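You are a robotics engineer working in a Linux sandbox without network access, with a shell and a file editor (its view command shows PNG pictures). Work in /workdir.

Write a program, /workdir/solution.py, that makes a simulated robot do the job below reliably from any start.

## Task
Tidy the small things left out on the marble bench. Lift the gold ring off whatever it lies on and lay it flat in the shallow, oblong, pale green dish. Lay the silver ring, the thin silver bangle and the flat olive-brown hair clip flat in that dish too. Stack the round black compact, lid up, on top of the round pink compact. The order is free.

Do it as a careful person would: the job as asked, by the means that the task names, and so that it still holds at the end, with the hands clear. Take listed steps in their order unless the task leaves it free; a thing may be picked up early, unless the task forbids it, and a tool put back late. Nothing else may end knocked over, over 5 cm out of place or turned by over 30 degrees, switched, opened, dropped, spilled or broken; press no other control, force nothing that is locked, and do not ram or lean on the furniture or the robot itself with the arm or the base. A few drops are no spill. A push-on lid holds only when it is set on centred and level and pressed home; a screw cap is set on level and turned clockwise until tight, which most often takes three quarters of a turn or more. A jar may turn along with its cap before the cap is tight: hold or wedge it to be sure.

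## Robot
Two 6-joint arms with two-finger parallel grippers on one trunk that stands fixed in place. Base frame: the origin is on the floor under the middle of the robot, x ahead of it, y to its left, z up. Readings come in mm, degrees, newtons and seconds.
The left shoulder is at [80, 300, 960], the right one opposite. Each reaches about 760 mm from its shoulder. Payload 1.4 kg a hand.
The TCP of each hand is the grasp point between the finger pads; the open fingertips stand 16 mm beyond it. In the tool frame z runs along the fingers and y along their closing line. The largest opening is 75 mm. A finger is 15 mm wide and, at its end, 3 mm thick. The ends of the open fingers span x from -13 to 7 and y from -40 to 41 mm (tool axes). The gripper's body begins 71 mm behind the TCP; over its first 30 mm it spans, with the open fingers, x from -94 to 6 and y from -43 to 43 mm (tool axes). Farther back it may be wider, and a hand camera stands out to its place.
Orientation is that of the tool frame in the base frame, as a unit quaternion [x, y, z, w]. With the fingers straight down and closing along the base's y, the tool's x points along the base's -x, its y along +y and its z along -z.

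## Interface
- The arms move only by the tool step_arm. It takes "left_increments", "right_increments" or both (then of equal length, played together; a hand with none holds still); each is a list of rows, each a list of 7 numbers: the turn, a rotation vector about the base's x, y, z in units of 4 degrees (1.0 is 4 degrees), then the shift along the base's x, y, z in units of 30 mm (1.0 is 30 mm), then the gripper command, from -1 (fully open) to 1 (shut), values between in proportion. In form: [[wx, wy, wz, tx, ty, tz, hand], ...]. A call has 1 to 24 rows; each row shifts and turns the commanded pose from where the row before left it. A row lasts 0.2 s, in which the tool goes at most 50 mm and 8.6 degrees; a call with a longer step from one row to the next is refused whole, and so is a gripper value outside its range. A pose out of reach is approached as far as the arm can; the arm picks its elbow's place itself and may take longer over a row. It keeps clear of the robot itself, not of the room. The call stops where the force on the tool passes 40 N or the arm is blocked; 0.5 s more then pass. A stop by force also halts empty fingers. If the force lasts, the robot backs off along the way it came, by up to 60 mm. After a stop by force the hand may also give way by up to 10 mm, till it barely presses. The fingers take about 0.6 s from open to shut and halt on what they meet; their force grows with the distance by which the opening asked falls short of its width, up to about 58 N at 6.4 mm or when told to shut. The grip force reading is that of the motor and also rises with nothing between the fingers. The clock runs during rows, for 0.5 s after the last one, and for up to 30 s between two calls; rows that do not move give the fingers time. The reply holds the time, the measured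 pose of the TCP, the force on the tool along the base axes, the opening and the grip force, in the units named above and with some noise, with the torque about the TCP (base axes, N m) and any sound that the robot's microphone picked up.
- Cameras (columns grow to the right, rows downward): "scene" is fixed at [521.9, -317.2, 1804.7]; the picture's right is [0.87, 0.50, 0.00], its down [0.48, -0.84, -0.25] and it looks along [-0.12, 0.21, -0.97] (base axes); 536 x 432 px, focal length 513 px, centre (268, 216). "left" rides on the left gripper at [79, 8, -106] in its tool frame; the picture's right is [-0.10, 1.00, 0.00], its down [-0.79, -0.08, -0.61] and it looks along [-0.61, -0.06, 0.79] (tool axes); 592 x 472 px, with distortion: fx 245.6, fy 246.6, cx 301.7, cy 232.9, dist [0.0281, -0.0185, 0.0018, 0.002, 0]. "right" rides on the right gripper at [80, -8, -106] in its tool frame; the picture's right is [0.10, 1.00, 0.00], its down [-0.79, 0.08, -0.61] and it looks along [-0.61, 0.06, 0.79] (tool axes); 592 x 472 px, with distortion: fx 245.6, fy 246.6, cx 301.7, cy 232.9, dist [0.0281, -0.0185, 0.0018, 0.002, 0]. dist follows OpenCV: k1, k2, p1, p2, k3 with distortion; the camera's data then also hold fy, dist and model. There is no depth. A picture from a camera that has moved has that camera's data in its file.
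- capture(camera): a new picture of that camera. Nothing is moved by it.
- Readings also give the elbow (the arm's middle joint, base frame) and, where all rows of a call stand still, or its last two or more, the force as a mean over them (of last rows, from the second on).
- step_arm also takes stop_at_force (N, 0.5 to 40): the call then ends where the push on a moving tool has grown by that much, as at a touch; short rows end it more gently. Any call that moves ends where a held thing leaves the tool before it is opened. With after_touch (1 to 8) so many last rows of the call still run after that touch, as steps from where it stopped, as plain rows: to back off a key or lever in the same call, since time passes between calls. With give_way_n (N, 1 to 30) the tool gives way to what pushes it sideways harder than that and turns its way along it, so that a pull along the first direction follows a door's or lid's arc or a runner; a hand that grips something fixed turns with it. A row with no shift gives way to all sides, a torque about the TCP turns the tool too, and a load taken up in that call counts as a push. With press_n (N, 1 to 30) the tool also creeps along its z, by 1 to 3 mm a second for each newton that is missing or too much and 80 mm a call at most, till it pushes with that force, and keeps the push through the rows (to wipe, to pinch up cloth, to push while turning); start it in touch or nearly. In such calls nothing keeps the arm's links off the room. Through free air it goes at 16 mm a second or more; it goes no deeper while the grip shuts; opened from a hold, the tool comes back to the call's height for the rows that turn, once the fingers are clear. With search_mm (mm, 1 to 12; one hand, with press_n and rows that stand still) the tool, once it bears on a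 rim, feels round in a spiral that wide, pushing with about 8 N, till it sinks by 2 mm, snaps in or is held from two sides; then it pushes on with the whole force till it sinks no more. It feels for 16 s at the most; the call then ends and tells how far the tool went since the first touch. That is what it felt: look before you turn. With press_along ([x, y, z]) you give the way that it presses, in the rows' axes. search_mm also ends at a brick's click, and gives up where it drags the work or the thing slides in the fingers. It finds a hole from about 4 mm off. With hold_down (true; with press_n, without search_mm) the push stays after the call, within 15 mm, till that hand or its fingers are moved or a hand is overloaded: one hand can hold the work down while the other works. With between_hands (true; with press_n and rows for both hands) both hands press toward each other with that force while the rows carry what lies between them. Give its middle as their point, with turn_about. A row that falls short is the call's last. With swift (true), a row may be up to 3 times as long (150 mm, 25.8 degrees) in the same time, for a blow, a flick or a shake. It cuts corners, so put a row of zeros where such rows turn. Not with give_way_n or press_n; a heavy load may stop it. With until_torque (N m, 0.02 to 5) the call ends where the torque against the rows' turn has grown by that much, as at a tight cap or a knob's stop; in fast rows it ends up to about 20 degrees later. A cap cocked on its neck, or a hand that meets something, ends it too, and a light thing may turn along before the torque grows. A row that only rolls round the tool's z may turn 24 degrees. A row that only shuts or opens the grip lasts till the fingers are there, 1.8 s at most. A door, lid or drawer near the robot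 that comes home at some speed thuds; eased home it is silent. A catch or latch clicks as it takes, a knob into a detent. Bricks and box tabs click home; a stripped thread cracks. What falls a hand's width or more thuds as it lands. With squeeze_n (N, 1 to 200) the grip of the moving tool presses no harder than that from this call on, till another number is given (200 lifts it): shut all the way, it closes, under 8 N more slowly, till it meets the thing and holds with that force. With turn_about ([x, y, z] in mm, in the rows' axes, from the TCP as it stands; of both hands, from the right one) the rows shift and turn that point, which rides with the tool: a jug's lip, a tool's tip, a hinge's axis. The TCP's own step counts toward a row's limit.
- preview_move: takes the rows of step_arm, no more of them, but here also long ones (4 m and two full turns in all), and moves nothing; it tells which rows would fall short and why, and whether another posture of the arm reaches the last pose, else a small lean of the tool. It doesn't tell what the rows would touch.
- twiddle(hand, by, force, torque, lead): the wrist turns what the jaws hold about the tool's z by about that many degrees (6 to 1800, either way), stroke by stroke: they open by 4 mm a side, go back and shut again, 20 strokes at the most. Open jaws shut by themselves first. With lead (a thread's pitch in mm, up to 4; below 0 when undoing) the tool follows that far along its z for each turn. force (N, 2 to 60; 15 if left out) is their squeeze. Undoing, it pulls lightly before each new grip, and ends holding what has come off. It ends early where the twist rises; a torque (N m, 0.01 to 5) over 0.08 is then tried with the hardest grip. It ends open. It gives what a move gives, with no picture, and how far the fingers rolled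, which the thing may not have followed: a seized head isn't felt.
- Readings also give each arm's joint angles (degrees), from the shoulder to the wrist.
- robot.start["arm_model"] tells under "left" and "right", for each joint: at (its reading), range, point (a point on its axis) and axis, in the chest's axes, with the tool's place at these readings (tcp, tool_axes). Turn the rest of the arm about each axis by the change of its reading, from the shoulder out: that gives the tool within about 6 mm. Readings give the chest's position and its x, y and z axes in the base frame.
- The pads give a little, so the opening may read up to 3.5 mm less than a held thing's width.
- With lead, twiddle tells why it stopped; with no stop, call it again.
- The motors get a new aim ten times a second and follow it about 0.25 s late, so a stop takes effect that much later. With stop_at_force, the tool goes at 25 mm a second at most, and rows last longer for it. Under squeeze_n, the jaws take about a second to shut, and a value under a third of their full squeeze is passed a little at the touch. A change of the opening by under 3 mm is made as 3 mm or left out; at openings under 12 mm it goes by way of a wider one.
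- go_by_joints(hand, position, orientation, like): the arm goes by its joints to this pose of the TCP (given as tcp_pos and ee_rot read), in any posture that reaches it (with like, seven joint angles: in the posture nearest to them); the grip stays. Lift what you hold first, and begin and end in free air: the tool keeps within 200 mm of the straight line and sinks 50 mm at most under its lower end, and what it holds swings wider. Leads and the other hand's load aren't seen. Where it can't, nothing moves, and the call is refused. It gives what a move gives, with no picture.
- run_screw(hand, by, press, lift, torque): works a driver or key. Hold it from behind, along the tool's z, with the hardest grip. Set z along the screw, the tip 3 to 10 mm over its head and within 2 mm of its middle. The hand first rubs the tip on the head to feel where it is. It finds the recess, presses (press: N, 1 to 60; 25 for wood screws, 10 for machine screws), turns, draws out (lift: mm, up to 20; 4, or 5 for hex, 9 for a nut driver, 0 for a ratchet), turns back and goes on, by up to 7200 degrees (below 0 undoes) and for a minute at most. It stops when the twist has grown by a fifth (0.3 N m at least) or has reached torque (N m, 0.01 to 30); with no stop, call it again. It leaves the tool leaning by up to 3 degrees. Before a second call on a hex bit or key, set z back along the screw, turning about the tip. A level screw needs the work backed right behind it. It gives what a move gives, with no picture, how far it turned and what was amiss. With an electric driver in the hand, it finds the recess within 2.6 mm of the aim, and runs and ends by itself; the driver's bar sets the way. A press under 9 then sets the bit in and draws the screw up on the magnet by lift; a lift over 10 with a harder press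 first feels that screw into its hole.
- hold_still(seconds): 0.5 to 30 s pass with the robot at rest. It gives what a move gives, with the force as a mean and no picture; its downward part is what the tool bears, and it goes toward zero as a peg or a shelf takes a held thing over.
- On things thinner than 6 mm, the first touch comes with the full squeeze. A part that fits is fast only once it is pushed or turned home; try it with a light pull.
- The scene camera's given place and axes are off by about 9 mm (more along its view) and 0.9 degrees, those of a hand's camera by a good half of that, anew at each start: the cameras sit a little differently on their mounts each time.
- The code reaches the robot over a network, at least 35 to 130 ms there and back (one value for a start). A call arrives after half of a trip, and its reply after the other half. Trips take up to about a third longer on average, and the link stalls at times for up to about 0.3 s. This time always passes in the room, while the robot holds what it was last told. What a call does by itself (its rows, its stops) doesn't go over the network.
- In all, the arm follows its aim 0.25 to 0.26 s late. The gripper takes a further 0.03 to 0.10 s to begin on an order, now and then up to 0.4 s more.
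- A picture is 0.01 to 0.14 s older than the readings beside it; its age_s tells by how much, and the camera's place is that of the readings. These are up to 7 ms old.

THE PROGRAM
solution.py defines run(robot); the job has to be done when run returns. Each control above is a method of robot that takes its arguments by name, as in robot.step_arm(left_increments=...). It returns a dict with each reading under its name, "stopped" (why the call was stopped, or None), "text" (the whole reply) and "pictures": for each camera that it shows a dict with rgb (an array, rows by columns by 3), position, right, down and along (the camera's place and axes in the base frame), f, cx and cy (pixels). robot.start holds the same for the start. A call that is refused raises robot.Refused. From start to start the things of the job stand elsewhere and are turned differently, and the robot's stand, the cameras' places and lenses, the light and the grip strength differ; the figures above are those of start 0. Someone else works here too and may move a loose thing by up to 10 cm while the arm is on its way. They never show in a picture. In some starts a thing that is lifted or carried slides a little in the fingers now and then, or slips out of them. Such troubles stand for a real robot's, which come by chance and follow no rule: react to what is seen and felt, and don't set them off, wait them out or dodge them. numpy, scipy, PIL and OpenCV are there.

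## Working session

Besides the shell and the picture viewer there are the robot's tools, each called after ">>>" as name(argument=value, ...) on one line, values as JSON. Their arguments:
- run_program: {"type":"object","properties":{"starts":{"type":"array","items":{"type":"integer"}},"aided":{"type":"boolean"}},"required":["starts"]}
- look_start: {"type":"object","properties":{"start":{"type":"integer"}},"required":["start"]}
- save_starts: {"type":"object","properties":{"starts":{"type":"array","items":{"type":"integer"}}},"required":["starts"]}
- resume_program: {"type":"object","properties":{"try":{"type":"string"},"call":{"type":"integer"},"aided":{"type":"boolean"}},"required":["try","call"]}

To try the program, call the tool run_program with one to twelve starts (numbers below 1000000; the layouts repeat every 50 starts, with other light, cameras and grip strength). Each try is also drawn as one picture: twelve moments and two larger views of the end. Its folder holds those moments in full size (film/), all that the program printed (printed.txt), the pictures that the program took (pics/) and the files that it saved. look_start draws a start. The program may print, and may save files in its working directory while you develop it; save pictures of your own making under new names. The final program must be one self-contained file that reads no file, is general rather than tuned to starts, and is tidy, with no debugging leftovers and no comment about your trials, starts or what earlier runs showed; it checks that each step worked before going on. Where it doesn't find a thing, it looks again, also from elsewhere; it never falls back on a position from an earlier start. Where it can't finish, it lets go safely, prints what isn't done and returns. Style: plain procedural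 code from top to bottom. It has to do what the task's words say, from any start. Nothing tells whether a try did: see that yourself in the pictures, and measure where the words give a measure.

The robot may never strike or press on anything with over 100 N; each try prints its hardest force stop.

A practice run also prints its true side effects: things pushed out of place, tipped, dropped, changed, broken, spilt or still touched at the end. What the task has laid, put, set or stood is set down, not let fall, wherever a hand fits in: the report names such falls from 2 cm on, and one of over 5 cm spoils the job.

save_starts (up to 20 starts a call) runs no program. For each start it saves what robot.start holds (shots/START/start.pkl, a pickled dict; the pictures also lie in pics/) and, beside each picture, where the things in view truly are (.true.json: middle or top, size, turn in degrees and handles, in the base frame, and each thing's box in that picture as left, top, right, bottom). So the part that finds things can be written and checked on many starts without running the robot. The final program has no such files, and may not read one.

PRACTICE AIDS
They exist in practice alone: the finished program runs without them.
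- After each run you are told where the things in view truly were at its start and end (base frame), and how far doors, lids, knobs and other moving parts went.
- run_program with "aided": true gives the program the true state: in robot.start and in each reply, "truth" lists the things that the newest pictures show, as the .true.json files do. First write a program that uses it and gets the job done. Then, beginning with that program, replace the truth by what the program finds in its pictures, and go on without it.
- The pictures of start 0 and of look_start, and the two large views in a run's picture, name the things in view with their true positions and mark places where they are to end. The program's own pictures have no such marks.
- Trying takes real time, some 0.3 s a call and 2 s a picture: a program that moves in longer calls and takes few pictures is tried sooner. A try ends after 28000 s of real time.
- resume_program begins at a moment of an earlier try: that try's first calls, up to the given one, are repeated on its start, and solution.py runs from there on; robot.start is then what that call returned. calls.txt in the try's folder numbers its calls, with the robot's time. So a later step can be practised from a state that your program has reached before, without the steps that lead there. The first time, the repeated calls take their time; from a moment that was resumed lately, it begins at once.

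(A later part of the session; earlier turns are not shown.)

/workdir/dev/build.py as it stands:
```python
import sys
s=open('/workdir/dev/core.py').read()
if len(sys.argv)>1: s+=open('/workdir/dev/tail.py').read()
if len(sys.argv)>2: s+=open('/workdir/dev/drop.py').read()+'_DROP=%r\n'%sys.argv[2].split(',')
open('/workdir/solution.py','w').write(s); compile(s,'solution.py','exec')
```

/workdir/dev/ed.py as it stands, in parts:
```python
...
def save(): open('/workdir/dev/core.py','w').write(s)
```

>>> run_program(starts=[20,21,22,23,24,25,26,27,28,29,30,31])

```text
start 20: the program ran to its end; ended at 276 s after 171 calls; force stops 0; side effects: none; picture: runs/029_start20/film.png
truly, at the start (base frame, mm): gold ring middle [450.0, 30.0, 871.0], turned -90.0 degrees; jewellery dish top [565.0, -30.0, 854.0], turned -90.0 degrees; silver ring middle [472.0, -70.0, 853.0], turned 4.0 degrees; bangle middle [605.0, -181.0, 854.0], turned -102.0 degrees; hair clip middle [510.0, 252.0, 854.0], turned -121.0 degrees; powder compact middle [553.0, 107.0, 855.0], turned 154.0 degrees; powder compact middle [450.0, 30.0, 855.0], turned -90.0 degrees; compact lid middle [450.0, 30.0, 865.0], turned to -0.0 degrees (shut 0.0, open 115.0); hair clip jaw middle [509.0, 250.0, 857.0], turned to -0.0 degrees (shut 0.0, open 28.0); compact lid middle [553.0, 107.0, 865.0], turned to -0.0 degrees (shut 0.0, open 115.0); jewellery dish middle [565.0, -30.0, 858.0], turned -90.0 degrees; mixing cup middle [700.0, 170.0, 885.0], turned -90.0 degrees; travel bottle cap middle [710.0, 280.0, 968.0], turned -80.0 degrees
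truly, at the end (base frame, mm): gold ring middle [589.0, -13.0, 857.0], turned -71.0 degrees; jewellery dish top [565.0, -30.0, 854.0], turned -90.0 degrees; silver ring middle [565.0, -55.0, 857.0], turned 1.0 degrees; bangle middle [564.0, -55.0, 858.0], turned -65.0 degrees; hair clip middle [567.0, 17.0, 858.0], turned -180.0 degrees; powder compact middle [450.0, 30.0, 873.0], turned 141.0 degrees; powder compact middle [451.0, 32.0, 855.0], turned -90.0 degrees
truly, parts that move: compact lid turns from 0 (shut) to 115 (open) degrees: -0 at the start, -0 to -0 on the way, -0 at the end; hair clip jaw turns from 0 (shut) to 28 (open) degrees: -0 at the start, -0 to -0 on the way, -0 at the end; compact lid turns from 0 (shut) to 115 (open) degrees: -0 at the start, -0 to -0 on the way, -0 at the end; Sunday lid turns from 0 (shut) to 120 (open) degrees: -0 at the start, -0 to -0 on the way, -0 at the end; Saturday lid turns from 0 (shut) to 120 (open) degrees: -0 at the start, -0 to -0 on the way, -0 at the end; hand wash bottle pump slides from 0 (shut) to 12 (open) mm: -0 at the start, -0 to -0 on the way, -0 at the end; Friday lid turns from 0 (shut) to 120 (open) degrees: -0 at the start, -0 to -0 on the way, -0 at the end; Thursday lid turns from 0 (shut) to 120 (open) degrees: -0 at the start, -0 to -0 on the way, -0 at the end
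All five things are in their places.

start 21: the program ran to its end; ended at 274 s after 170 calls; force stops 0; side effects: none; picture: runs/029_start21/film.png
truly, at the start (base frame, mm): gold ring middle [450.0, 80.0, 871.0], turned -90.0 degrees; jewellery dish top [565.0, 20.0, 854.0], turned -90.0 degrees; silver ring middle [552.0, -92.0, 853.0], turned -173.0 degrees; bangle middle [452.0, -253.0, 854.0], turned 167.0 degrees; hair clip middle [401.0, 274.0, 854.0], turned 98.0 degrees; powder compact middle [521.0, 263.0, 855.0], turned 163.0 degrees; powder compact middle [450.0, 80.0, 855.0], turned -90.0 degrees; compact lid middle [450.0, 80.0, 865.0], turned to -0.0 degrees (shut 0.0, open 115.0); hair clip jaw middle [401.0, 277.0, 857.0], turned to -0.0 degrees (shut 0.0, open 28.0); sponge middle [720.0, -210.0, 866.0]; compact lid middle [521.0, 263.0, 865.0], turned to -0.0 degrees (shut 0.0, open 115.0); jewellery dish middle [565.0, 20.0, 858.0], turned -90.0 degrees; dental drawer middle [567.0, -565.0, 697.0], slid to 0.0 (shut 0.0, open 336.0); face cloth middle [757.0, -392.0, 853.0], its own corners [[658.0, -288.0, 853.0], [652.0, -486.0, 853.0], [851.0, -492.0, 853.0], [857.0, -295.0, 853.0]], 100% lying open
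truly, at the end (base frame, mm): gold ring middle [542.0, 34.0, 857.0], turned -82.0 degrees; jewellery dish top [565.0, 20.0, 854.0], turned -90.0 degrees; silver ring middle [567.0, -8.0, 857.0], turned -160.0 degrees; bangle middle [570.0, -10.0, 858.0], turned -146.0 degrees; hair clip middle [558.0, 64.0, 858.0], turned 172.0 degrees; powder compact middle [448.0, 77.0, 873.0], turned 138.0 degrees; powder compact middle [451.0, 78.0, 855.0], turned -90.0 degrees
truly, parts that move: compact lid turns from 0 (shut) to 115 (open) degrees: -0 at the start, -0 to -0 on the way, -0 at the end; hair clip jaw turns from 0 (shut) to 28 (open) degrees: -0 at the start, -0 to -0 on the way, -0 at the end; compact lid turns from 0 (shut) to 115 (open) degrees: -0 at the start, -0 to -0 on the way, -0 at the end; dental drawer slides from 0 (shut) to 336 (open) mm: 0 at the start, 0 to 0 on the way, 0 at the end; compact lid turns from 0 (shut) to 115 (open) degrees: -0 at the start, -0 to -0 on the way, -0 at the end; hand wash bottle pump slides from 0 (shut) to 12 (open) mm: -0 at the start, -0 to -0 on the way, -0 at the end; Sunday lid turns from 0 (shut) to 120 (open) degrees: -0 at the start, -0 to -0 on the way, -0 at the end; Saturday lid turns from 0 (shut) to 120 (open) degrees: -0 at the start, -0 to -0 on the way, -0 at the end
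All five things are in their places.

start 22: the program ran to its end; ended at 269 s after 165 calls; force stops 0; side effects: none; picture: runs/029_start22/film.png
truly, at the start (base frame, mm): gold ring middle [450.0, 80.0, 871.0], turned -90.0 degrees; jewellery dish top [565.0, 20.0, 854.0], turned -90.0 degrees; silver ring middle [455.0, -140.0, 853.0], turned -130.0 degrees; bangle middle [529.0, -203.0, 854.0], turned 30.0 degrees; hair clip middle [479.0, 190.0, 854.0], turned -146.0 degrees; powder compact middle [564.0, 292.0, 855.0], turned 19.0 degrees; powder compact middle [450.0, 80.0, 855.0], turned -90.0 degrees; compact lid middle [450.0, 80.0, 865.0], turned to -0.0 degrees (shut 0.0, open 115.0); hair clip jaw middle [477.0, 188.0, 857.0], turned to -0.0 degrees (shut 0.0, open 28.0); compact lid middle [564.0, 292.0, 865.0], turned to -0.0 degrees (shut 0.0, open 115.0); jewellery dish middle [565.0, 20.0, 858.0], turned -90.0 degrees
truly, at the end (base frame, mm): gold ring middle [539.0, 39.0, 857.0], turned -72.0 degrees; jewellery dish top [565.0, 20.0, 854.0], turned -90.0 degrees; silver ring middle [562.0, -8.0, 857.0], turned -112.0 degrees; bangle middle [565.0, -8.0, 858.0], turned 67.0 degrees; hair clip middle [570.0, 66.0, 858.0], turned 174.0 degrees; powder compact middle [451.0, 80.0, 873.0], turned -8.0 degrees; powder compact middle [450.0, 80.0, 855.0], turned -90.0 degrees
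truly, parts that move: compact lid turns from 0 (shut) to 115 (open) degrees: -0 at the start, -0 to -0 on the way, -0 at the end; hair clip jaw turns from 0 (shut) to 28 (open) degrees: -0 at the start, -0 to -0 on the way, -0 at the end; compact lid turns from 0 (shut) to 115 (open) degrees: -0 at the start, -0 to -0 on the way, -0 at the end; compact lid turns from 0 (shut) to 115 (open) degrees: -0 at the start, -0 to -0 on the way, -0 at the end; Sunday lid turns from 0 (shut) to 120 (open) degrees: -0 at the start, -0 to -0 on the way, -0 at the end; hand wash bottle pump slides from 0 (shut) to 12 (open) mm: -0 at the start, -0 to -0 on the way, -0 at the end; dental drawer slides from 0 (shut) to 336 (open) mm: 0 at the start, 0 to 0 on the way, 0 at the end; electric toothbrush button slides from 0 (shut) to 2 (open) mm: -0 at the start, -0 to -0 on the way, -0 at the end
All five things are in their places.

start 23: the program ran to its end; ended at 290 s after 171 calls; force stops 0; side effects: none; picture: runs/029_start23/film.png
truly, at the start (base frame, mm): gold ring middle [450.0, 30.0, 871.0], turned -90.0 degrees; jewellery dish top [565.0, -30.0, 854.0], turned -90.0 degrees; silver ring middle [392.0, -150.0, 853.0], turned 154.0 degrees; bangle middle [520.0, -243.0, 854.0], turned 70.0 degrees; hair clip middle [455.0, 238.0, 854.0], turned 58.0 degrees; powder compact middle [565.0, 236.0, 855.0], turned -175.0 degrees; powder compact middle [450.0, 30.0, 855.0], turned -90.0 degrees; compact lid middle [450.0, 30.0, 865.0], turned to -0.0 degrees (shut 0.0, open 115.0); hair clip jaw middle [456.0, 240.0, 857.0], turned to -0.0 degrees (shut 0.0, open 28.0); jewellery dish middle [565.0, -30.0, 858.0], turned -90.0 degrees; sponge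 middle [720.0, -260.0, 866.0]; compact lid middle [565.0, 236.0, 865.0], turned to -0.0 degrees (shut 0.0, open 115.0); face cloth middle [757.0, -442.0, 853.0], its own corners [[658.0, -338.0, 853.0], [652.0, -536.0, 853.0], [851.0, -542.0, 853.0], [857.0, -345.0, 853.0]], 100% lying open; dental drawer middle [567.0, -615.0, 697.0], slid to 0.0 (shut 0.0, open 336.0); rechargeable battery middle [822.0, -212.0, 875.0], turned 50.0 degrees
truly, at the end (base frame, mm): gold ring middle [587.0, -12.0, 857.0], turned -72.0 degrees; jewellery dish top [565.0, -31.0, 854.0], turned -90.0 degrees; silver ring middle [559.0, -59.0, 857.0], turned 174.0 degrees; bangle middle [564.0, -57.0, 858.0], turned 107.0 degrees; hair clip middle [561.0, 17.0, 858.0], turned 1.0 degrees; powder compact middle [450.0, 29.0, 873.0], turned 157.0 degrees; powder compact middle [451.0, 30.0, 855.0], turned -90.0 degrees
truly, parts that move: compact lid turns from 0 (shut) to 115 (open) degrees: -0 at the start, -0 to -0 on the way, -0 at the end; hair clip jaw turns from 0 (shut) to 28 (open) degrees: -0 at the start, -0 to -0 on the way, -0 at the end; compact lid turns from 0 (shut) to 115 (open) degrees: -0 at the start, -0 to -0 on the way, -0 at the end; dental drawer slides from 0 (shut) to 336 (open) mm: 0 at the start, 0 to 0 on the way, 0 at the end; compact lid turns from 0 (shut) to 115 (open) degrees: -0 at the start, -0 to -0 on the way, -0 at the end; Sunday lid turns from 0 (shut) to 120 (open) degrees: -0 at the start, -0 to -0 on the way, -0 at the end; hand wash bottle pump slides from 0 (shut) to 12 (open) mm: -0 at the start, -0 to -0 on the way, -0 at the end; electric toothbrush button slides from 0 (shut) to 2 (open) mm: -0 at the start, -0 to -0 on the way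, -0 at the end
All five things are in their places.

start 24: the program ran to its end; ended at 283 s after 173 calls; force stops 0; side effects: none; picture: runs/029_start24/film.png
truly, at the start (base frame, mm): gold ring middle [450.0, 30.0, 871.0], turned -90.0 degrees; jewellery dish top [565.0, -30.0, 854.0], turned -90.0 degrees; silver ring middle [414.0, -48.0, 853.0], turned -14.0 degrees; bangle middle [465.0, -191.0, 854.0], turned 65.0 degrees; hair clip middle [441.0, 262.0, 854.0], turned -99.0 degrees; powder compact middle [560.0, 210.0, 855.0], turned -99.0 degrees; powder compact middle [450.0, 30.0, 855.0], turned -90.0 degrees; compact lid middle [450.0, 30.0, 865.0], turned to -0.0 degrees (shut 0.0, open 115.0); hair clip jaw middle [441.0, 259.0, 857.0], turned to -0.0 degrees (shut 0.0, open 28.0); jewellery dish middle [565.0, -30.0, 858.0], turned -90.0 degrees; compact lid middle [560.0, 210.0, 865.0], turned to -0.0 degrees (shut 0.0, open 115.0)
truly, at the end (base frame, mm): gold ring middle [589.0, -12.0, 857.0], turned -83.0 degrees; jewellery dish top [566.0, -31.0, 854.0], turned -90.0 degrees; silver ring middle [561.0, -61.0, 857.0], turned -23.0 degrees; bangle middle [559.0, -57.0, 858.0], turned 94.0 degrees; hair clip middle [559.0, 16.0, 858.0], turned -178.0 degrees; powder compact middle [449.0, 31.0, 873.0], turned -121.0 degrees; powder compact middle [450.0, 31.0, 855.0], turned -90.0 degrees
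truly, parts that move: compact lid turns from 0 (shut) to 115 (open) degrees: -0 at the start, -0 to -0 on the way, -0 at the end; hair clip jaw turns from 0 (shut) to 28 (open) degrees: -0 at the start, -0 to -0 on the way, -0 at the end; compact lid turns from 0 (shut) to 115 (open) degrees: -0 at the start, -0 to -0 on the way, -0 at the end; compact lid turns from 0 (shut) to 115 (open) degrees: -0 at the start, -0 to -0 on the way, -0 at the end; Sunday lid turns from 0 (shut) to 120 (open) degrees: -0 at the start, -0 to -0 on the way, -0 at the end; hand wash bottle pump slides from 0 (shut) to 12 (open) mm: -0 at the start, -0 to -0 on the way, -0 at the end; electric toothbrush button slides from 0 (shut) to 2 (open) mm: -0 at the start, -0 to -0 on the way, -0 at the end; Saturday lid turns from 0 (shut) to 120 (open) degrees: -0 at the start, -0 to -0 on the way, -0 at the end
All five things are in their places.

start 25: the program ran to its end; ended at 275 s after 175 calls; force stops 0; side effects: none; picture: runs/029_start25/film.png
truly, at the start (base frame, mm): gold ring middle [450.0, 30.0, 871.0], turned -90.0 degrees; jewellery dish top [565.0, -30.0, 854.0], turned -90.0 degrees; silver ring middle [486.0, -111.0, 853.0], turned -102.0 degrees; bangle middle [588.0, -174.0, 854.0], turned 6.0 degrees; hair clip middle [412.0, 110.0, 854.0], turned -106.0 degrees; powder compact middle [604.0, 163.0, 855.0], turned 143.0 degrees; powder compact middle [450.0, 30.0, 855.0], turned -90.0 degrees; hair clip jaw middle [411.0, 107.0, 857.0], turned to -0.0 degrees (shut 0.0, open 28.0); compact lid middle [450.0, 30.0, 865.0], turned to -0.0 degrees (shut 0.0, open 115.0); compact lid middle [604.0, 163.0, 865.0], turned to -0.0 degrees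 (shut 0.0, open 115.0); jewellery dish middle [565.0, -30.0, 858.0], turned -90.0 degrees; mixing cup middle [700.0, 170.0, 885.0], turned -90.0 degrees; travel bottle cap middle [710.0, 280.0, 968.0], turned -80.0 degrees
truly, at the end (base frame, mm): gold ring middle [588.0, -11.0, 857.0], turned -94.0 degrees; jewellery dish top [565.0, -29.0, 854.0], turned -90.0 degrees; silver ring middle [559.0, -58.0, 857.0], turned -100.0 degrees; bangle middle [558.0, -58.0, 858.0], turned 40.0 degrees; hair clip middle [566.0, 18.0, 858.0], turned -166.0 degrees; powder compact middle [451.0, 29.0, 873.0], turned 123.0 degrees; powder compact middle [452.0, 29.0, 855.0], turned -90.0 degrees
truly, parts that move: hair clip jaw turns from 0 (shut) to 28 (open) degrees: -0 at the start, -0 to -0 on the way, -0 at the end; compact lid turns from 0 (shut) to 115 (open) degrees: -0 at the start, -0 to -0 on the way, -0 at the end; compact lid turns from 0 (shut) to 115 (open) degrees: -0 at the start, -0 to -0 on the way, -0 at the end; compact lid turns from 0 (shut) to 115 (open) degrees: -0 at the start, -0 to -0 on the way, -0 at the end; Sunday lid turns from 0 (shut) to 120 (open) degrees: -0 at the start, -0 to -0 on the way, -0 at the end; Saturday lid turns from 0 (shut) to 120 (open) degrees: -0 at the start, -0 to -0 on the way, -0 at the end; hand wash bottle pump slides from 0 (shut) to 12 (open) mm: -0 at the start, -0 to -0 on the way, -0 at the end; electric toothbrush button slides from 0 (shut) to 2 (open) mm: -0 at the start, -0 to -0 on the way, -0 at the end
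All five things are in their places.

start 26: the program ran to its end; ended at 391 s after 238 calls; force stops 0; side effects: none; picture: runs/029_start26/film.png
truly, at the start (base frame, mm): gold ring middle [450.0, -20.0, 871.0], turned -90.0 degrees; jewellery dish top [565.0, -80.0, 854.0], turned -90.0 degrees; silver ring middle [547.0, -193.0, 853.0], turned -28.0 degrees; bangle middle [536.0, -315.0, 854.0], turned -19.0 degrees; hair clip middle [411.0, 118.0, 854.0], turned 151.0 degrees; powder compact middle [513.0, 131.0, 855.0], turned 30.0 degrees; powder compact middle [450.0, -20.0, 855.0], turned -90.0 degrees; hair clip jaw middle [409.0, 119.0, 857.0], turned to -0.0 degrees (shut 0.0, open 28.0); compact lid middle [450.0, -20.0, 865.0], turned to -0.0 degrees (shut 0.0, open 115.0); compact lid middle [513.0, 131.0, 865.0], turned to -0.0 degrees (shut 0.0, open 115.0); jewellery dish middle [565.0, -80.0, 858.0], turned -90.0 degrees
truly, at the end (base frame, mm): gold ring middle [589.0, -56.0, 857.0], turned -63.0 degrees; jewellery dish top [565.0, -81.0, 854.0], turned -90.0 degrees; silver ring middle [564.0, -106.0, 857.0], turned -12.0 degrees; bangle middle [566.0, -105.0, 858.0], turned 33.0 degrees; hair clip middle [558.0, -34.0, 858.0], turned 177.0 degrees; powder compact middle [450.0, -20.0, 873.0], turned 14.0 degrees; powder compact middle [452.0, -19.0, 855.0], turned -90.0 degrees
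truly, parts that move: hair clip jaw turns from 0 (shut) to 28 (open) degrees: -0 at the start, -0 to -0 on the way, -0 at the end; compact lid turns from 0 (shut) to 115 (open) degrees: -0 at the start, -0 to -0 on the way, -0 at the end; compact lid turns from 0 (shut) to 115 (open) degrees: -0 at the start, -0 to -0 on the way, -0 at the end; Sunday lid turns from 0 (shut) to 120 (open) degrees: -0 at the start, -0 to -0 on the way, -0 at the end; hand wash bottle pump slides from 0 (shut) to 12 (open) mm: -0 at the start, -0 to -0 on the way, -0 at the end; compact lid turns from 0 (shut) to 115 (open) degrees: -0 at the start, -0 to -0 on the way, -0 at the end; electric toothbrush button slides from 0 (shut) to 2 (open) mm: -0 at the start, -0 to -0 on the way, -0 at the end; Saturday lid turns from 0 (shut) to 120 (open) degrees: -0 at the start, -0 to -0 on the way, -0 at the end
All five things are in their places.

start 27: the program ran to its end; ended at 264 s after 165 calls; force stops 0; side effects: none; picture: runs/029_start27/film.png
truly, at the start (base frame, mm): gold ring middle [450.0, -20.0, 871.0], turned -90.0 degrees; jewellery dish top [565.0, -80.0, 854.0], turned -90.0 degrees; silver ring middle [414.0, -196.0, 853.0], turned -157.0 degrees; bangle middle [471.0, -310.0, 854.0], turned -102.0 degrees; hair clip middle [464.0, 86.0, 854.0], turned 62.0 degrees; powder compact middle [603.0, 173.0, 855.0], turned 161.0 degrees; powder compact middle [450.0, -20.0, 855.0], turned -90.0 degrees; compact lid middle [450.0, -20.0, 865.0], turned to -0.0 degrees (shut 0.0, open 115.0); hair clip jaw middle [465.0, 88.0, 857.0], turned to -0.0 degrees (shut 0.0, open 28.0); jewellery dish middle [565.0, -80.0, 858.0], turned -90.0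 degrees; Sunday lid middle [497.0, 546.0, 876.0], turned to -0.0 degrees (shut 0.0, open 120.0); compact lid middle [603.0, 173.0, 865.0], turned to -0.0 degrees (shut 0.0, open 115.0); Saturday lid middle [497.0, 581.0, 876.0], turned to -0.0 degrees (shut 0.0, open 120.0); Friday lid middle [497.0, 615.0, 876.0], turned to -0.0 degrees (shut 0.0, open 120.0); travel bottle cap middle [710.0, 230.0, 968.0], turned -80.0 degrees; Thursday lid middle [497.0, 650.0, 876.0], turned to -0.0 degrees (shut 0.0, open 120.0)
truly, at the end (base frame, mm): gold ring middle [588.0, -59.0, 857.0], turned -83.0 degrees; jewellery dish top [565.0, -79.0, 854.0], turned -90.0 degrees; silver ring middle [569.0, -104.0, 857.0], turned -153.0 degrees; bangle middle [560.0, -104.0, 858.0], turned -64.0 degrees; hair clip middle [560.0, -33.0, 858.0], turned 9.0 degrees; powder compact middle [450.0, -22.0, 873.0], turned 136.0 degrees; powder compact middle [451.0, -20.0, 855.0], turned -90.0 degrees; Sunday lid middle [497.0, 546.0, 876.0], turned to -0.0 degrees (shut 0.0, open 120.0); weekly pill organiser middle [500.0, 650.0, 862.0], turned -90.0 degrees
truly, parts that move: compact lid turns from 0 (shut) to 115 (open) degrees: -0 at the start, -0 to -0 on the way, -0 at the end; hair clip jaw turns from 0 (shut) to 28 (open) degrees: -0 at the start, -0 to -0 on the way, -0 at the end; Sunday lid turns from 0 (shut) to 120 (open) degrees: -0 at the start, -0 to -0 on the way, -0 at the end; compact lid turns from 0 (shut) to 115 (open) degrees: -0 at the start, -0 to -0 on the way, -0 at the end; Saturday lid turns from 0 (shut) to 120 (open) degrees: -0 at the start, -0 to -0 on the way, -0 at the end; Friday lid turns from 0 (shut) to 120 (open) degrees: -0 at the start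, -0 to -0 on the way, -0 at the end; Thursday lid turns from 0 (shut) to 120 (open) degrees: -0 at the start, -0 to -0 on the way, -0 at the end; compact lid turns from 0 (shut) to 115 (open) degrees: -0 at the start, -0 to -0 on the way, -0 at the end
All five things are in their places.

start 28: the program ran to its end; ended at 284 s after 169 calls; force stops 0; side effects: none; picture: runs/029_start28/film.png
truly, at the start (base frame, mm): gold ring middle [450.0, 30.0, 871.0], turned -90.0 degrees; jewellery dish top [565.0, -30.0, 854.0], turned -90.0 degrees; silver ring middle [595.0, -139.0, 853.0], turned 26.0 degrees; bangle middle [572.0, -319.0, 854.0], turned 67.0 degrees; hair clip middle [428.0, 171.0, 854.0], turned -33.0 degrees; powder compact middle [516.0, 224.0, 855.0], turned -15.0 degrees; powder compact middle [450.0, 30.0, 855.0], turned -90.0 degrees; hair clip jaw middle [430.0, 169.0, 857.0], turned to -0.0 degrees (shut 0.0, open 28.0); compact lid middle [450.0, 30.0, 865.0], turned to -0.0 degrees (shut 0.0, open 115.0); compact lid middle [516.0, 224.0, 865.0], turned to -0.0 degrees (shut 0.0, open 115.0); jewellery dish middle [565.0, -30.0, 858.0], turned -90.0 degrees
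truly, at the end (base frame, mm): gold ring middle [591.0, -10.0, 857.0], turned -101.0 degrees; jewellery dish top [565.0, -31.0, 854.0], turned -90.0 degrees; silver ring middle [558.0, -58.0, 857.0], turned 34.0 degrees; bangle middle [559.0, -55.0, 858.0], turned 114.0 degrees; hair clip middle [559.0, 16.0, 858.0], turned -1.0 degrees; powder compact middle [446.0, 32.0, 873.0], turned -40.0 degrees; powder compact middle [450.0, 32.0, 855.0], turned -90.0 degrees
truly, parts that move: hair clip jaw turns from 0 (shut) to 28 (open) degrees: -0 at the start, -0 to -0 on the way, -0 at the end; compact lid turns from 0 (shut) to 115 (open) degrees: -0 at the start, -0 to -0 on the way, -0 at the end; compact lid turns from 0 (shut) to 115 (open) degrees: -0 at the start, -0 to -0 on the way, -0 at the end; Sunday lid turns from 0 (shut) to 120 (open) degrees: -0 at the start, -0 to -0 on the way, -0 at the end; Saturday lid turns from 0 (shut) to 120 (open) degrees: -0 at the start, -0 to -0 on the way, -0 at the end; compact lid turns from 0 (shut) to 115 (open) degrees: -0 at the start, -0 to -0 on the way, -0 at the end; hand wash bottle pump slides from 0 (shut) to 12 (open) mm: -0 at the start, -0 to -0 on the way, -0 at the end; electric toothbrush button slides from 0 (shut) to 2 (open) mm: -0 at the start, -0 to -0 on the way, -0 at the end
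All five things are in their places.

start 29: the program ran to its end; ended at 287 s after 172 calls; force stops 0; side effects: none; picture: runs/029_start29/film.png
truly, at the start (base frame, mm): gold ring middle [450.0, 30.0, 871.0], turned -90.0 degrees; jewellery dish top [565.0, -30.0, 854.0], turned -90.0 degrees; silver ring middle [579.0, -173.0, 853.0], turned 47.0 degrees; bangle middle [493.0, -270.0, 854.0], turned -63.0 degrees; hair clip middle [441.0, 217.0, 854.0], turned -96.0 degrees; powder compact middle [537.0, 210.0, 855.0], turned -35.0 degrees; powder compact middle [450.0, 30.0, 855.0], turned -90.0 degrees; compact lid middle [450.0, 30.0, 865.0], turned to -0.0 degrees (shut 0.0, open 115.0); hair clip jaw middle [441.0, 214.0, 857.0], turned to -0.0 degrees (shut 0.0, open 28.0); compact lid middle [537.0, 210.0, 865.0], turned to -0.0 degrees (shut 0.0, open 115.0); jewellery dish middle [565.0, -30.0, 858.0], turned -90.0 degrees
truly, at the end (base frame, mm): gold ring middle [588.0, -11.0, 857.0], turned -86.0 degrees; jewellery dish top [565.0, -30.0, 854.0], turned -90.0 degrees; silver ring middle [558.0, -58.0, 857.0], turned 61.0 degrees; bangle middle [563.0, -58.0, 858.0], turned -23.0 degrees; hair clip middle [563.0, 17.0, 858.0], turned -1.0 degrees; powder compact middle [451.0, 28.0, 873.0], turned -60.0 degrees; powder compact middle [452.0, 30.0, 855.0], turned -91.0 degrees
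truly, parts that move: compact lid turns from 0 (shut) to 115 (open) degrees: -0 at the start, -0 to -0 on the way, -0 at the end; hair clip jaw turns from 0 (shut) to 28 (open) degrees: -0 at the start, -0 to -0 on the way, -0 at the end; compact lid turns from 0 (shut) to 115 (open) degrees: -0 at the start, -0 to -0 on the way, -0 at the end; compact lid turns from 0 (shut) to 115 (open) degrees: -0 at the start, -0 to -0 on the way, -0 at the end; Sunday lid turns from 0 (shut) to 120 (open) degrees: -0 at the start, -0 to -0 on the way, -0 at the end; hand wash bottle pump slides from 0 (shut) to 12 (open) mm: -0 at the start, -0 to -0 on the way, -0 at the end; electric toothbrush button slides from 0 (shut) to 2 (open) mm: -0 at the start, -0 to -0 on the way, -0 at the end; Saturday lid turns from 0 (shut) to 120 (open) degrees: -0 at the start, -0 to -0 on the way, -0 at the end
All five things are in their places.

start 30: the program ran to its end; ended at 303 s after 181 calls; force stops 0; side effects: none; picture: runs/029_start30/film.png
truly, at the start (base frame, mm): gold ring middle [400.0, -20.0, 871.0], turned -90.0 degrees; jewellery dish top [515.0, -80.0, 854.0], turned -90.0 degrees; silver ring middle [341.0, -170.0, 853.0], turned 179.0 degrees; bangle middle [481.0, -338.0, 854.0], turned -17.0 degrees; hair clip middle [396.0, 160.0, 854.0], turned -77.0 degrees; powder compact middle [518.0, 66.0, 855.0], turned 101.0 degrees; powder compact middle [400.0, -20.0, 855.0], turned -90.0 degrees; hair clip jaw middle [397.0, 157.0, 857.0], turned to -0.0 degrees (shut 0.0, open 28.0); compact lid middle [400.0, -20.0, 865.0], turned to -0.0 degrees (shut 0.0, open 115.0); jewellery dish middle [515.0, -80.0, 858.0], turned -90.0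 degrees; Sunday lid middle [447.0, 546.0, 876.0], turned to -0.0 degrees (shut 0.0, open 120.0); Saturday lid middle [447.0, 581.0, 876.0], turned to -0.0 degrees (shut 0.0, open 120.0); compact lid middle [518.0, 66.0, 865.0], turned to -0.0 degrees (shut 0.0, open 115.0); travel bottle cap middle [660.0, 230.0, 968.0], turned -80.0 degrees; Friday lid middle [447.0, 615.0, 876.0], turned to -0.0 degrees (shut 0.0, open 120.0); travel bottle middle [660.0, 230.0, 911.0], turned -80.0 degrees
truly, at the end (base frame, mm): gold ring middle [537.0, -63.0, 857.0], turned -86.0 degrees; jewellery dish top [515.0, -80.0, 854.0], turned -90.0 degrees; silver ring middle [508.0, -115.0, 857.0], turned 177.0 degrees; bangle middle [507.0, -108.0, 858.0], turned 39.0 degrees; hair clip middle [521.0, -32.0, 858.0], turned -6.0 degrees; powder compact middle [399.0, -21.0, 873.0], turned 72.0 degrees; powder compact middle [402.0, -20.0, 855.0], turned -90.0 degrees
truly, parts that move: hair clip jaw turns from 0 (shut) to 28 (open) degrees: -0 at the start, -0 to -0 on the way, -0 at the end; compact lid turns from 0 (shut) to 115 (open) degrees: -0 at the start, -0 to -0 on the way, -0 at the end; Sunday lid turns from 0 (shut) to 120 (open) degrees: -0 at the start, -0 to -0 on the way, -0 at the end; Saturday lid turns from 0 (shut) to 120 (open) degrees: -0 at the start, -0 to -0 on the way, -0 at the end; compact lid turns from 0 (shut) to 115 (open) degrees: -0 at the start, -0 to -0 on the way, -0 at the end; Friday lid turns from 0 (shut) to 120 (open) degrees: -0 at the start, -0 to -0 on the way, -0 at the end; Thursday lid turns from 0 (shut) to 120 (open) degrees: -0 at the start, -0 to -0 on the way, -0 at the end; Wednesday lid turns from 0 (shut) to 120 (open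) degrees: -0 at the start, -0 to -0 on the way, -0 at the end
All five things are in their places.

start 31: the program ran to its end; ended at 277 s after 171 calls; force stops 0; side effects: none; picture: runs/029_start31/film.png
truly, at the start (base frame, mm): gold ring middle [450.0, -20.0, 871.0], turned -90.0 degrees; jewellery dish top [565.0, -80.0, 854.0], turned -90.0 degrees; silver ring middle [471.0, -124.0, 853.0], turned 100.0 degrees; bangle middle [502.0, -296.0, 854.0], turned 72.0 degrees; hair clip middle [450.0, 174.0, 854.0], turned 139.0 degrees; powder compact middle [563.0, 134.0, 855.0], turned -147.0 degrees; powder compact middle [450.0, -20.0, 855.0], turned -90.0 degrees; hair clip jaw middle [448.0, 176.0, 857.0], turned to -0.0 degrees (shut 0.0, open 28.0); compact lid middle [450.0, -20.0, 865.0], turned to -0.0 degrees (shut 0.0, open 115.0); jewellery dish middle [565.0, -80.0, 858.0], turned -90.0 degrees; compact lid middle [563.0, 134.0, 865.0], turned to -0.0 degrees (shut 0.0, open 115.0)
truly, at the end (base frame, mm): gold ring middle [541.0, -65.0, 857.0], turned -99.0 degrees; jewellery dish top [565.0, -80.0, 854.0], turned -90.0 degrees; silver ring middle [564.0, -112.0, 857.0], turned 96.0 degrees; bangle middle [570.0, -110.0, 858.0], turned 122.0 degrees; hair clip middle [558.0, -34.0, 858.0], turned 176.0 degrees; powder compact middle [449.0, -20.0, 873.0], turned -169.0 degrees; powder compact middle [451.0, -19.0, 855.0], turned -90.0 degrees
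truly, parts that move: hair clip jaw turns from 0 (shut) to 28 (open) degrees: -0 at the start, -0 to -0 on the way, -0 at the end; compact lid turns from 0 (shut) to 115 (open) degrees: -0 at the start, -0 to -0 on the way, -0 at the end; compact lid turns from 0 (shut) to 115 (open) degrees: -0 at the start, -0 to -0 on the way, -0 at the end; Sunday lid turns from 0 (shut) to 120 (open) degrees: -0 at the start, -0 to -0 on the way, -0 at the end; Saturday lid turns from 0 (shut) to 120 (open) degrees: -0 at the start, -0 to -0 on the way, -0 at the end; Friday lid turns from 0 (shut) to 120 (open) degrees: -0 at the start, -0 to -0 on the way, -0 at the end; hand wash bottle pump slides from 0 (shut) to 12 (open) mm: -0 at the start, -0 to -0 on the way, -0 at the end; compact lid turns from 0 (shut) to 115 (open) degrees: -0 at the start, -0 to -0 on the way, -0 at the end
All five things are in their places.
```

```bash
cd /workdir; ls runs/029_start26 runs/029_start26/film; head -5 runs/029_start26/calls.txt; grep -il "left the\|thud\|slip" runs/029_*/*.txt; python3 -c "
from PIL import Image; print(Image.open('runs/029_start26/film.png').size)"
```

```text
runs/029_start26:
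calls.txt
film
film.png
pics
printed.txt
solution.py

runs/029_start26/film:
00_0s.png
01_22s.png
02_47s.png
03_64s.png
04_87s.png
05_113s.png
06_141s.png
07_179s.png
08_225s.png
09_265s.png
10_328s.png
11_391s.png
1 4.1 s step_arm
2 7.8 s step_arm
3 7.9 s capture
4 15.1 s step_arm
5 16.3 s hold_still
(1280, 1000)
```

View /workdir/runs/029_start26/film.png

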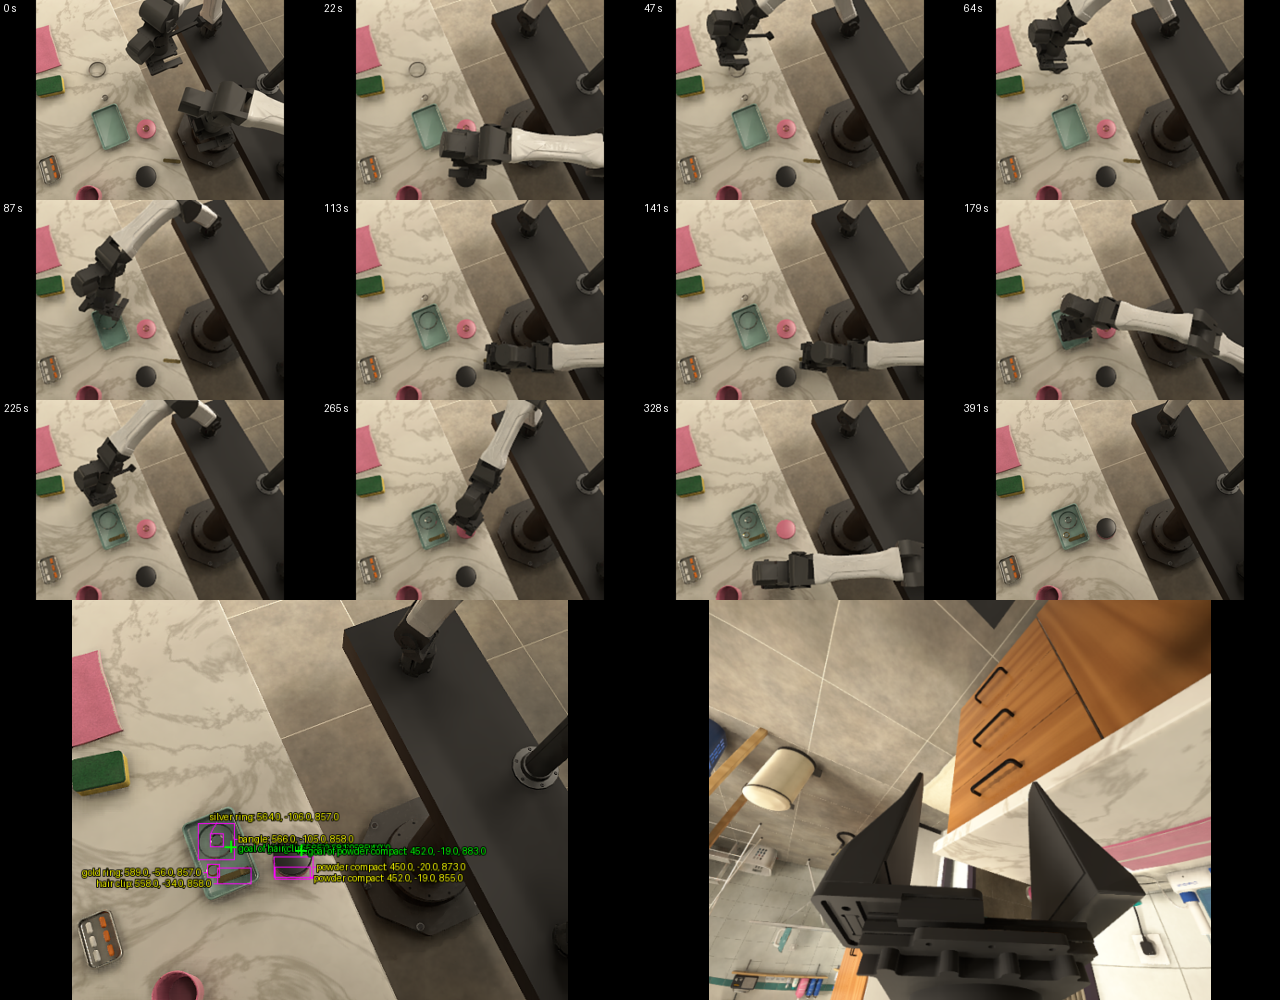

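```bash
cd /workdir && ls runs | tail -15 && ls runs/029_start26 runs/029_start26/pics | head -120 && cat runs/029_start26/printed.txt | tail -20 && md5sum solution.py && cp solution.py /tmp/sol_check.py && python3 dev/build.py && md5sum solution.py
```

```text
028_start169
028_start200
028_start210
029_start20
029_start21
029_start22
029_start23
029_start24
029_start25
029_start26
029_start27
029_start28
029_start29
029_start30
029_start31
runs/029_start26:
calls.txt
film
film.png
pics
printed.txt
solution.py

runs/029_start26/pics:
000_left.json
000_left.png
000_right.json
000_right.png
000_scene.json
000_scene.png
004_scene.json
004_scene.png
008_left.json
008_left.png
012_left.json
012_left.png
018_right.json
018_right.png
022_right.json
022_right.png
026_right.json
026_right.png
029_right.json
029_right.png
046_right.json
046_right.png
061_right.json
061_right.png
068_left.json
068_left.png
071_left.json
071_left.png
088_left.json
088_left.png
092_left.json
092_left.png
096_left.json
096_left.png
111_left.json
111_left.png
115_left.json
115_left.png
118_left.json
118_left.png
131_left.json
131_left.png
147_left.json
147_left.png
154_right.json
154_right.png
157_right.json
157_right.png
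172_right.json
172_right.png
184_right.json
184_right.png
187_right.json
187_right.png
190_right.json
190_right.png
205_right.json
205_right.png
216_right.json
216_right.png
221_left.json
221_left.png
225_left.json
225_left.png
240_left.json
240_left.png
243_left.json
243_left.png
246_left.json
246_left.png
259_left.json
259_left.png
268_left.json
268_left.png
273_right.json
273_right.png
277_right.json
277_right.png
All five things are in their places.
0f33aaf0533b1245ebfd46748aacd363  solution.py
0f33aaf0533b1245ebfd46748aacd363  solution.py
```

```bash
cd /workdir && cut -c1-170 runs/029_start26/calls.txt | sed -n 1,140p
```

```text
1 4.1 s step_arm
2 7.8 s step_arm
3 7.9 s capture
4 15.1 s step_arm
5 16.3 s hold_still
6 16.4 s capture
7 21.5 s step_arm
8 22.6 s hold_still
9 22.8 s capture
10 30.0 s step_arm
11 34.1 s step_arm
12 35.2 s hold_still
13 35.4 s capture
14 40.1 s step_arm
15 41.2 s hold_still
16 41.4 s capture
17 46.0 s step_arm
18 47.1 s hold_still
19 47.3 s capture
20 49.5 s step_arm
21 50.6 s hold_still
22 50.7 s capture
23 52.2 s step_arm
24 53.9 s step_arm
25 55.4 s step_arm
26 56.8 s step_arm
27 58.3 s step_arm
28 59.1 s step_arm
29 60.6 s step_arm
30 62.6 s step_arm
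31 63.7 s step_arm
32 66.3 s step_arm
33 69.0 s step_arm
34 70.2 s hold_still
35 70.3 s capture
36 72.1 s step_arm
37 73.6 s step_arm
38 75.4 s step_arm
39 77.3 s step_arm
40 78.9 s step_arm
41 80.4 s step_arm
42 81.4 s step_arm
43 82.5 s step_arm
44 84.7 s step_arm
45 86.8 s step_arm
46 87.9 s hold_still
47 88.1 s capture
48 90.0 s step_arm
49 95.1 s step_arm
50 99.3 s step_arm
51 100.5 s hold_still
52 100.6 s capture
53 103.0 s step_arm
54 104.2 s hold_still
55 104.3 s capture
56 106.5 s step_arm
57 108.2 s step_arm
58 109.7 s step_arm
59 111.2 s step_arm
60 112.7 s step_arm
61 113.5 s step_arm
62 115.3 s step_arm
63 117.4 s step_arm
64 119.4 s step_arm
65 121.1 s step_arm
66 122.5 s step_arm
67 124.6 s step_arm
68 125.7 s hold_still
69 125.8 s capture
70 129.1 s step_arm
71 130.2 s hold_still
72 130.4 s capture
73 132.8 s step_arm
74 133.9 s hold_still
75 134.1 s capture
76 136.2 s step_arm
77 137.8 s step_arm
78 139.3 s step_arm
79 140.8 s step_arm
80 141.6 s step_arm
81 143.5 s step_arm
82 145.5 s step_arm
83 147.5 s step_arm
84 149.2 s step_arm
85 150.7 s step_arm
86 152.8 s step_arm
87 153.9 s hold_still
88 154.0 s capture
89 157.0 s step_arm
90 158.2 s hold_still
91 158.3 s capture
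92 160.8 s step_arm
93 162.0 s hold_still
94 162.1 s capture
95 164.2 s step_arm
96 165.8 s step_arm
97 167.3 s step_arm
98 168.8 s step_arm
99 169.6 s step_arm
100 171.5 s step_arm
101 173.5 s step_arm
102 176.0 s step_arm
103 178.8 s step_arm
104 180.1 s hold_still
105 180.2 s capture
106 181.8 s step_arm
107 183.3 s step_arm
108 184.7 s step_arm
109 186.4 s step_arm
110 188.2 s step_arm
111 189.8 s step_arm
112 191.3 s step_arm
113 192.7 s step_arm
114 193.8 s step_arm
115 194.8 s step_arm
116 197.1 s step_arm
117 199.2 s step_arm
118 200.3 s hold_still
119 200.5 s capture
120 202.5 s step_arm
121 206.0 s step_arm
122 209.2 s step_arm
123 213.7 s step_arm
124 214.9 s hold_still
125 215.0 s capture
126 217.2 s step_arm
127 218.4 s hold_still
128 218.6 s capture
129 220.3 s step_arm
130 221.8 s step_arm
131 223.4 s step_arm
132 225.1 s step_arm
133 226.5 s step_arm
134 228.0 s step_arm
135 228.8 s step_arm
136 231.1 s step_arm
137 233.1 s step_arm
138 234.2 s step_arm
139 236.6 s step_arm
140 237.8 s hold_still
```

```bash
cd /workdir && python3 - <<'E'
from PIL import Image, ImageDraw
n=['068','071','088','092','096','111','115','118','131']
W,H=592,472
im=Image.new('RGB',(W*3,H*3))
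for i,k in enumerate(n):
    p=Image.open(f'runs/029_start26/pics/{k}_left.png').convert('RGB')
    ImageDraw.Draw(p).text((5,5),k,fill=(255,0,0))
    im.paste(p,((i%3)*W,(i//3)*H))
im.save('/tmp/m26.png')
E
```

```text
(no output)
```

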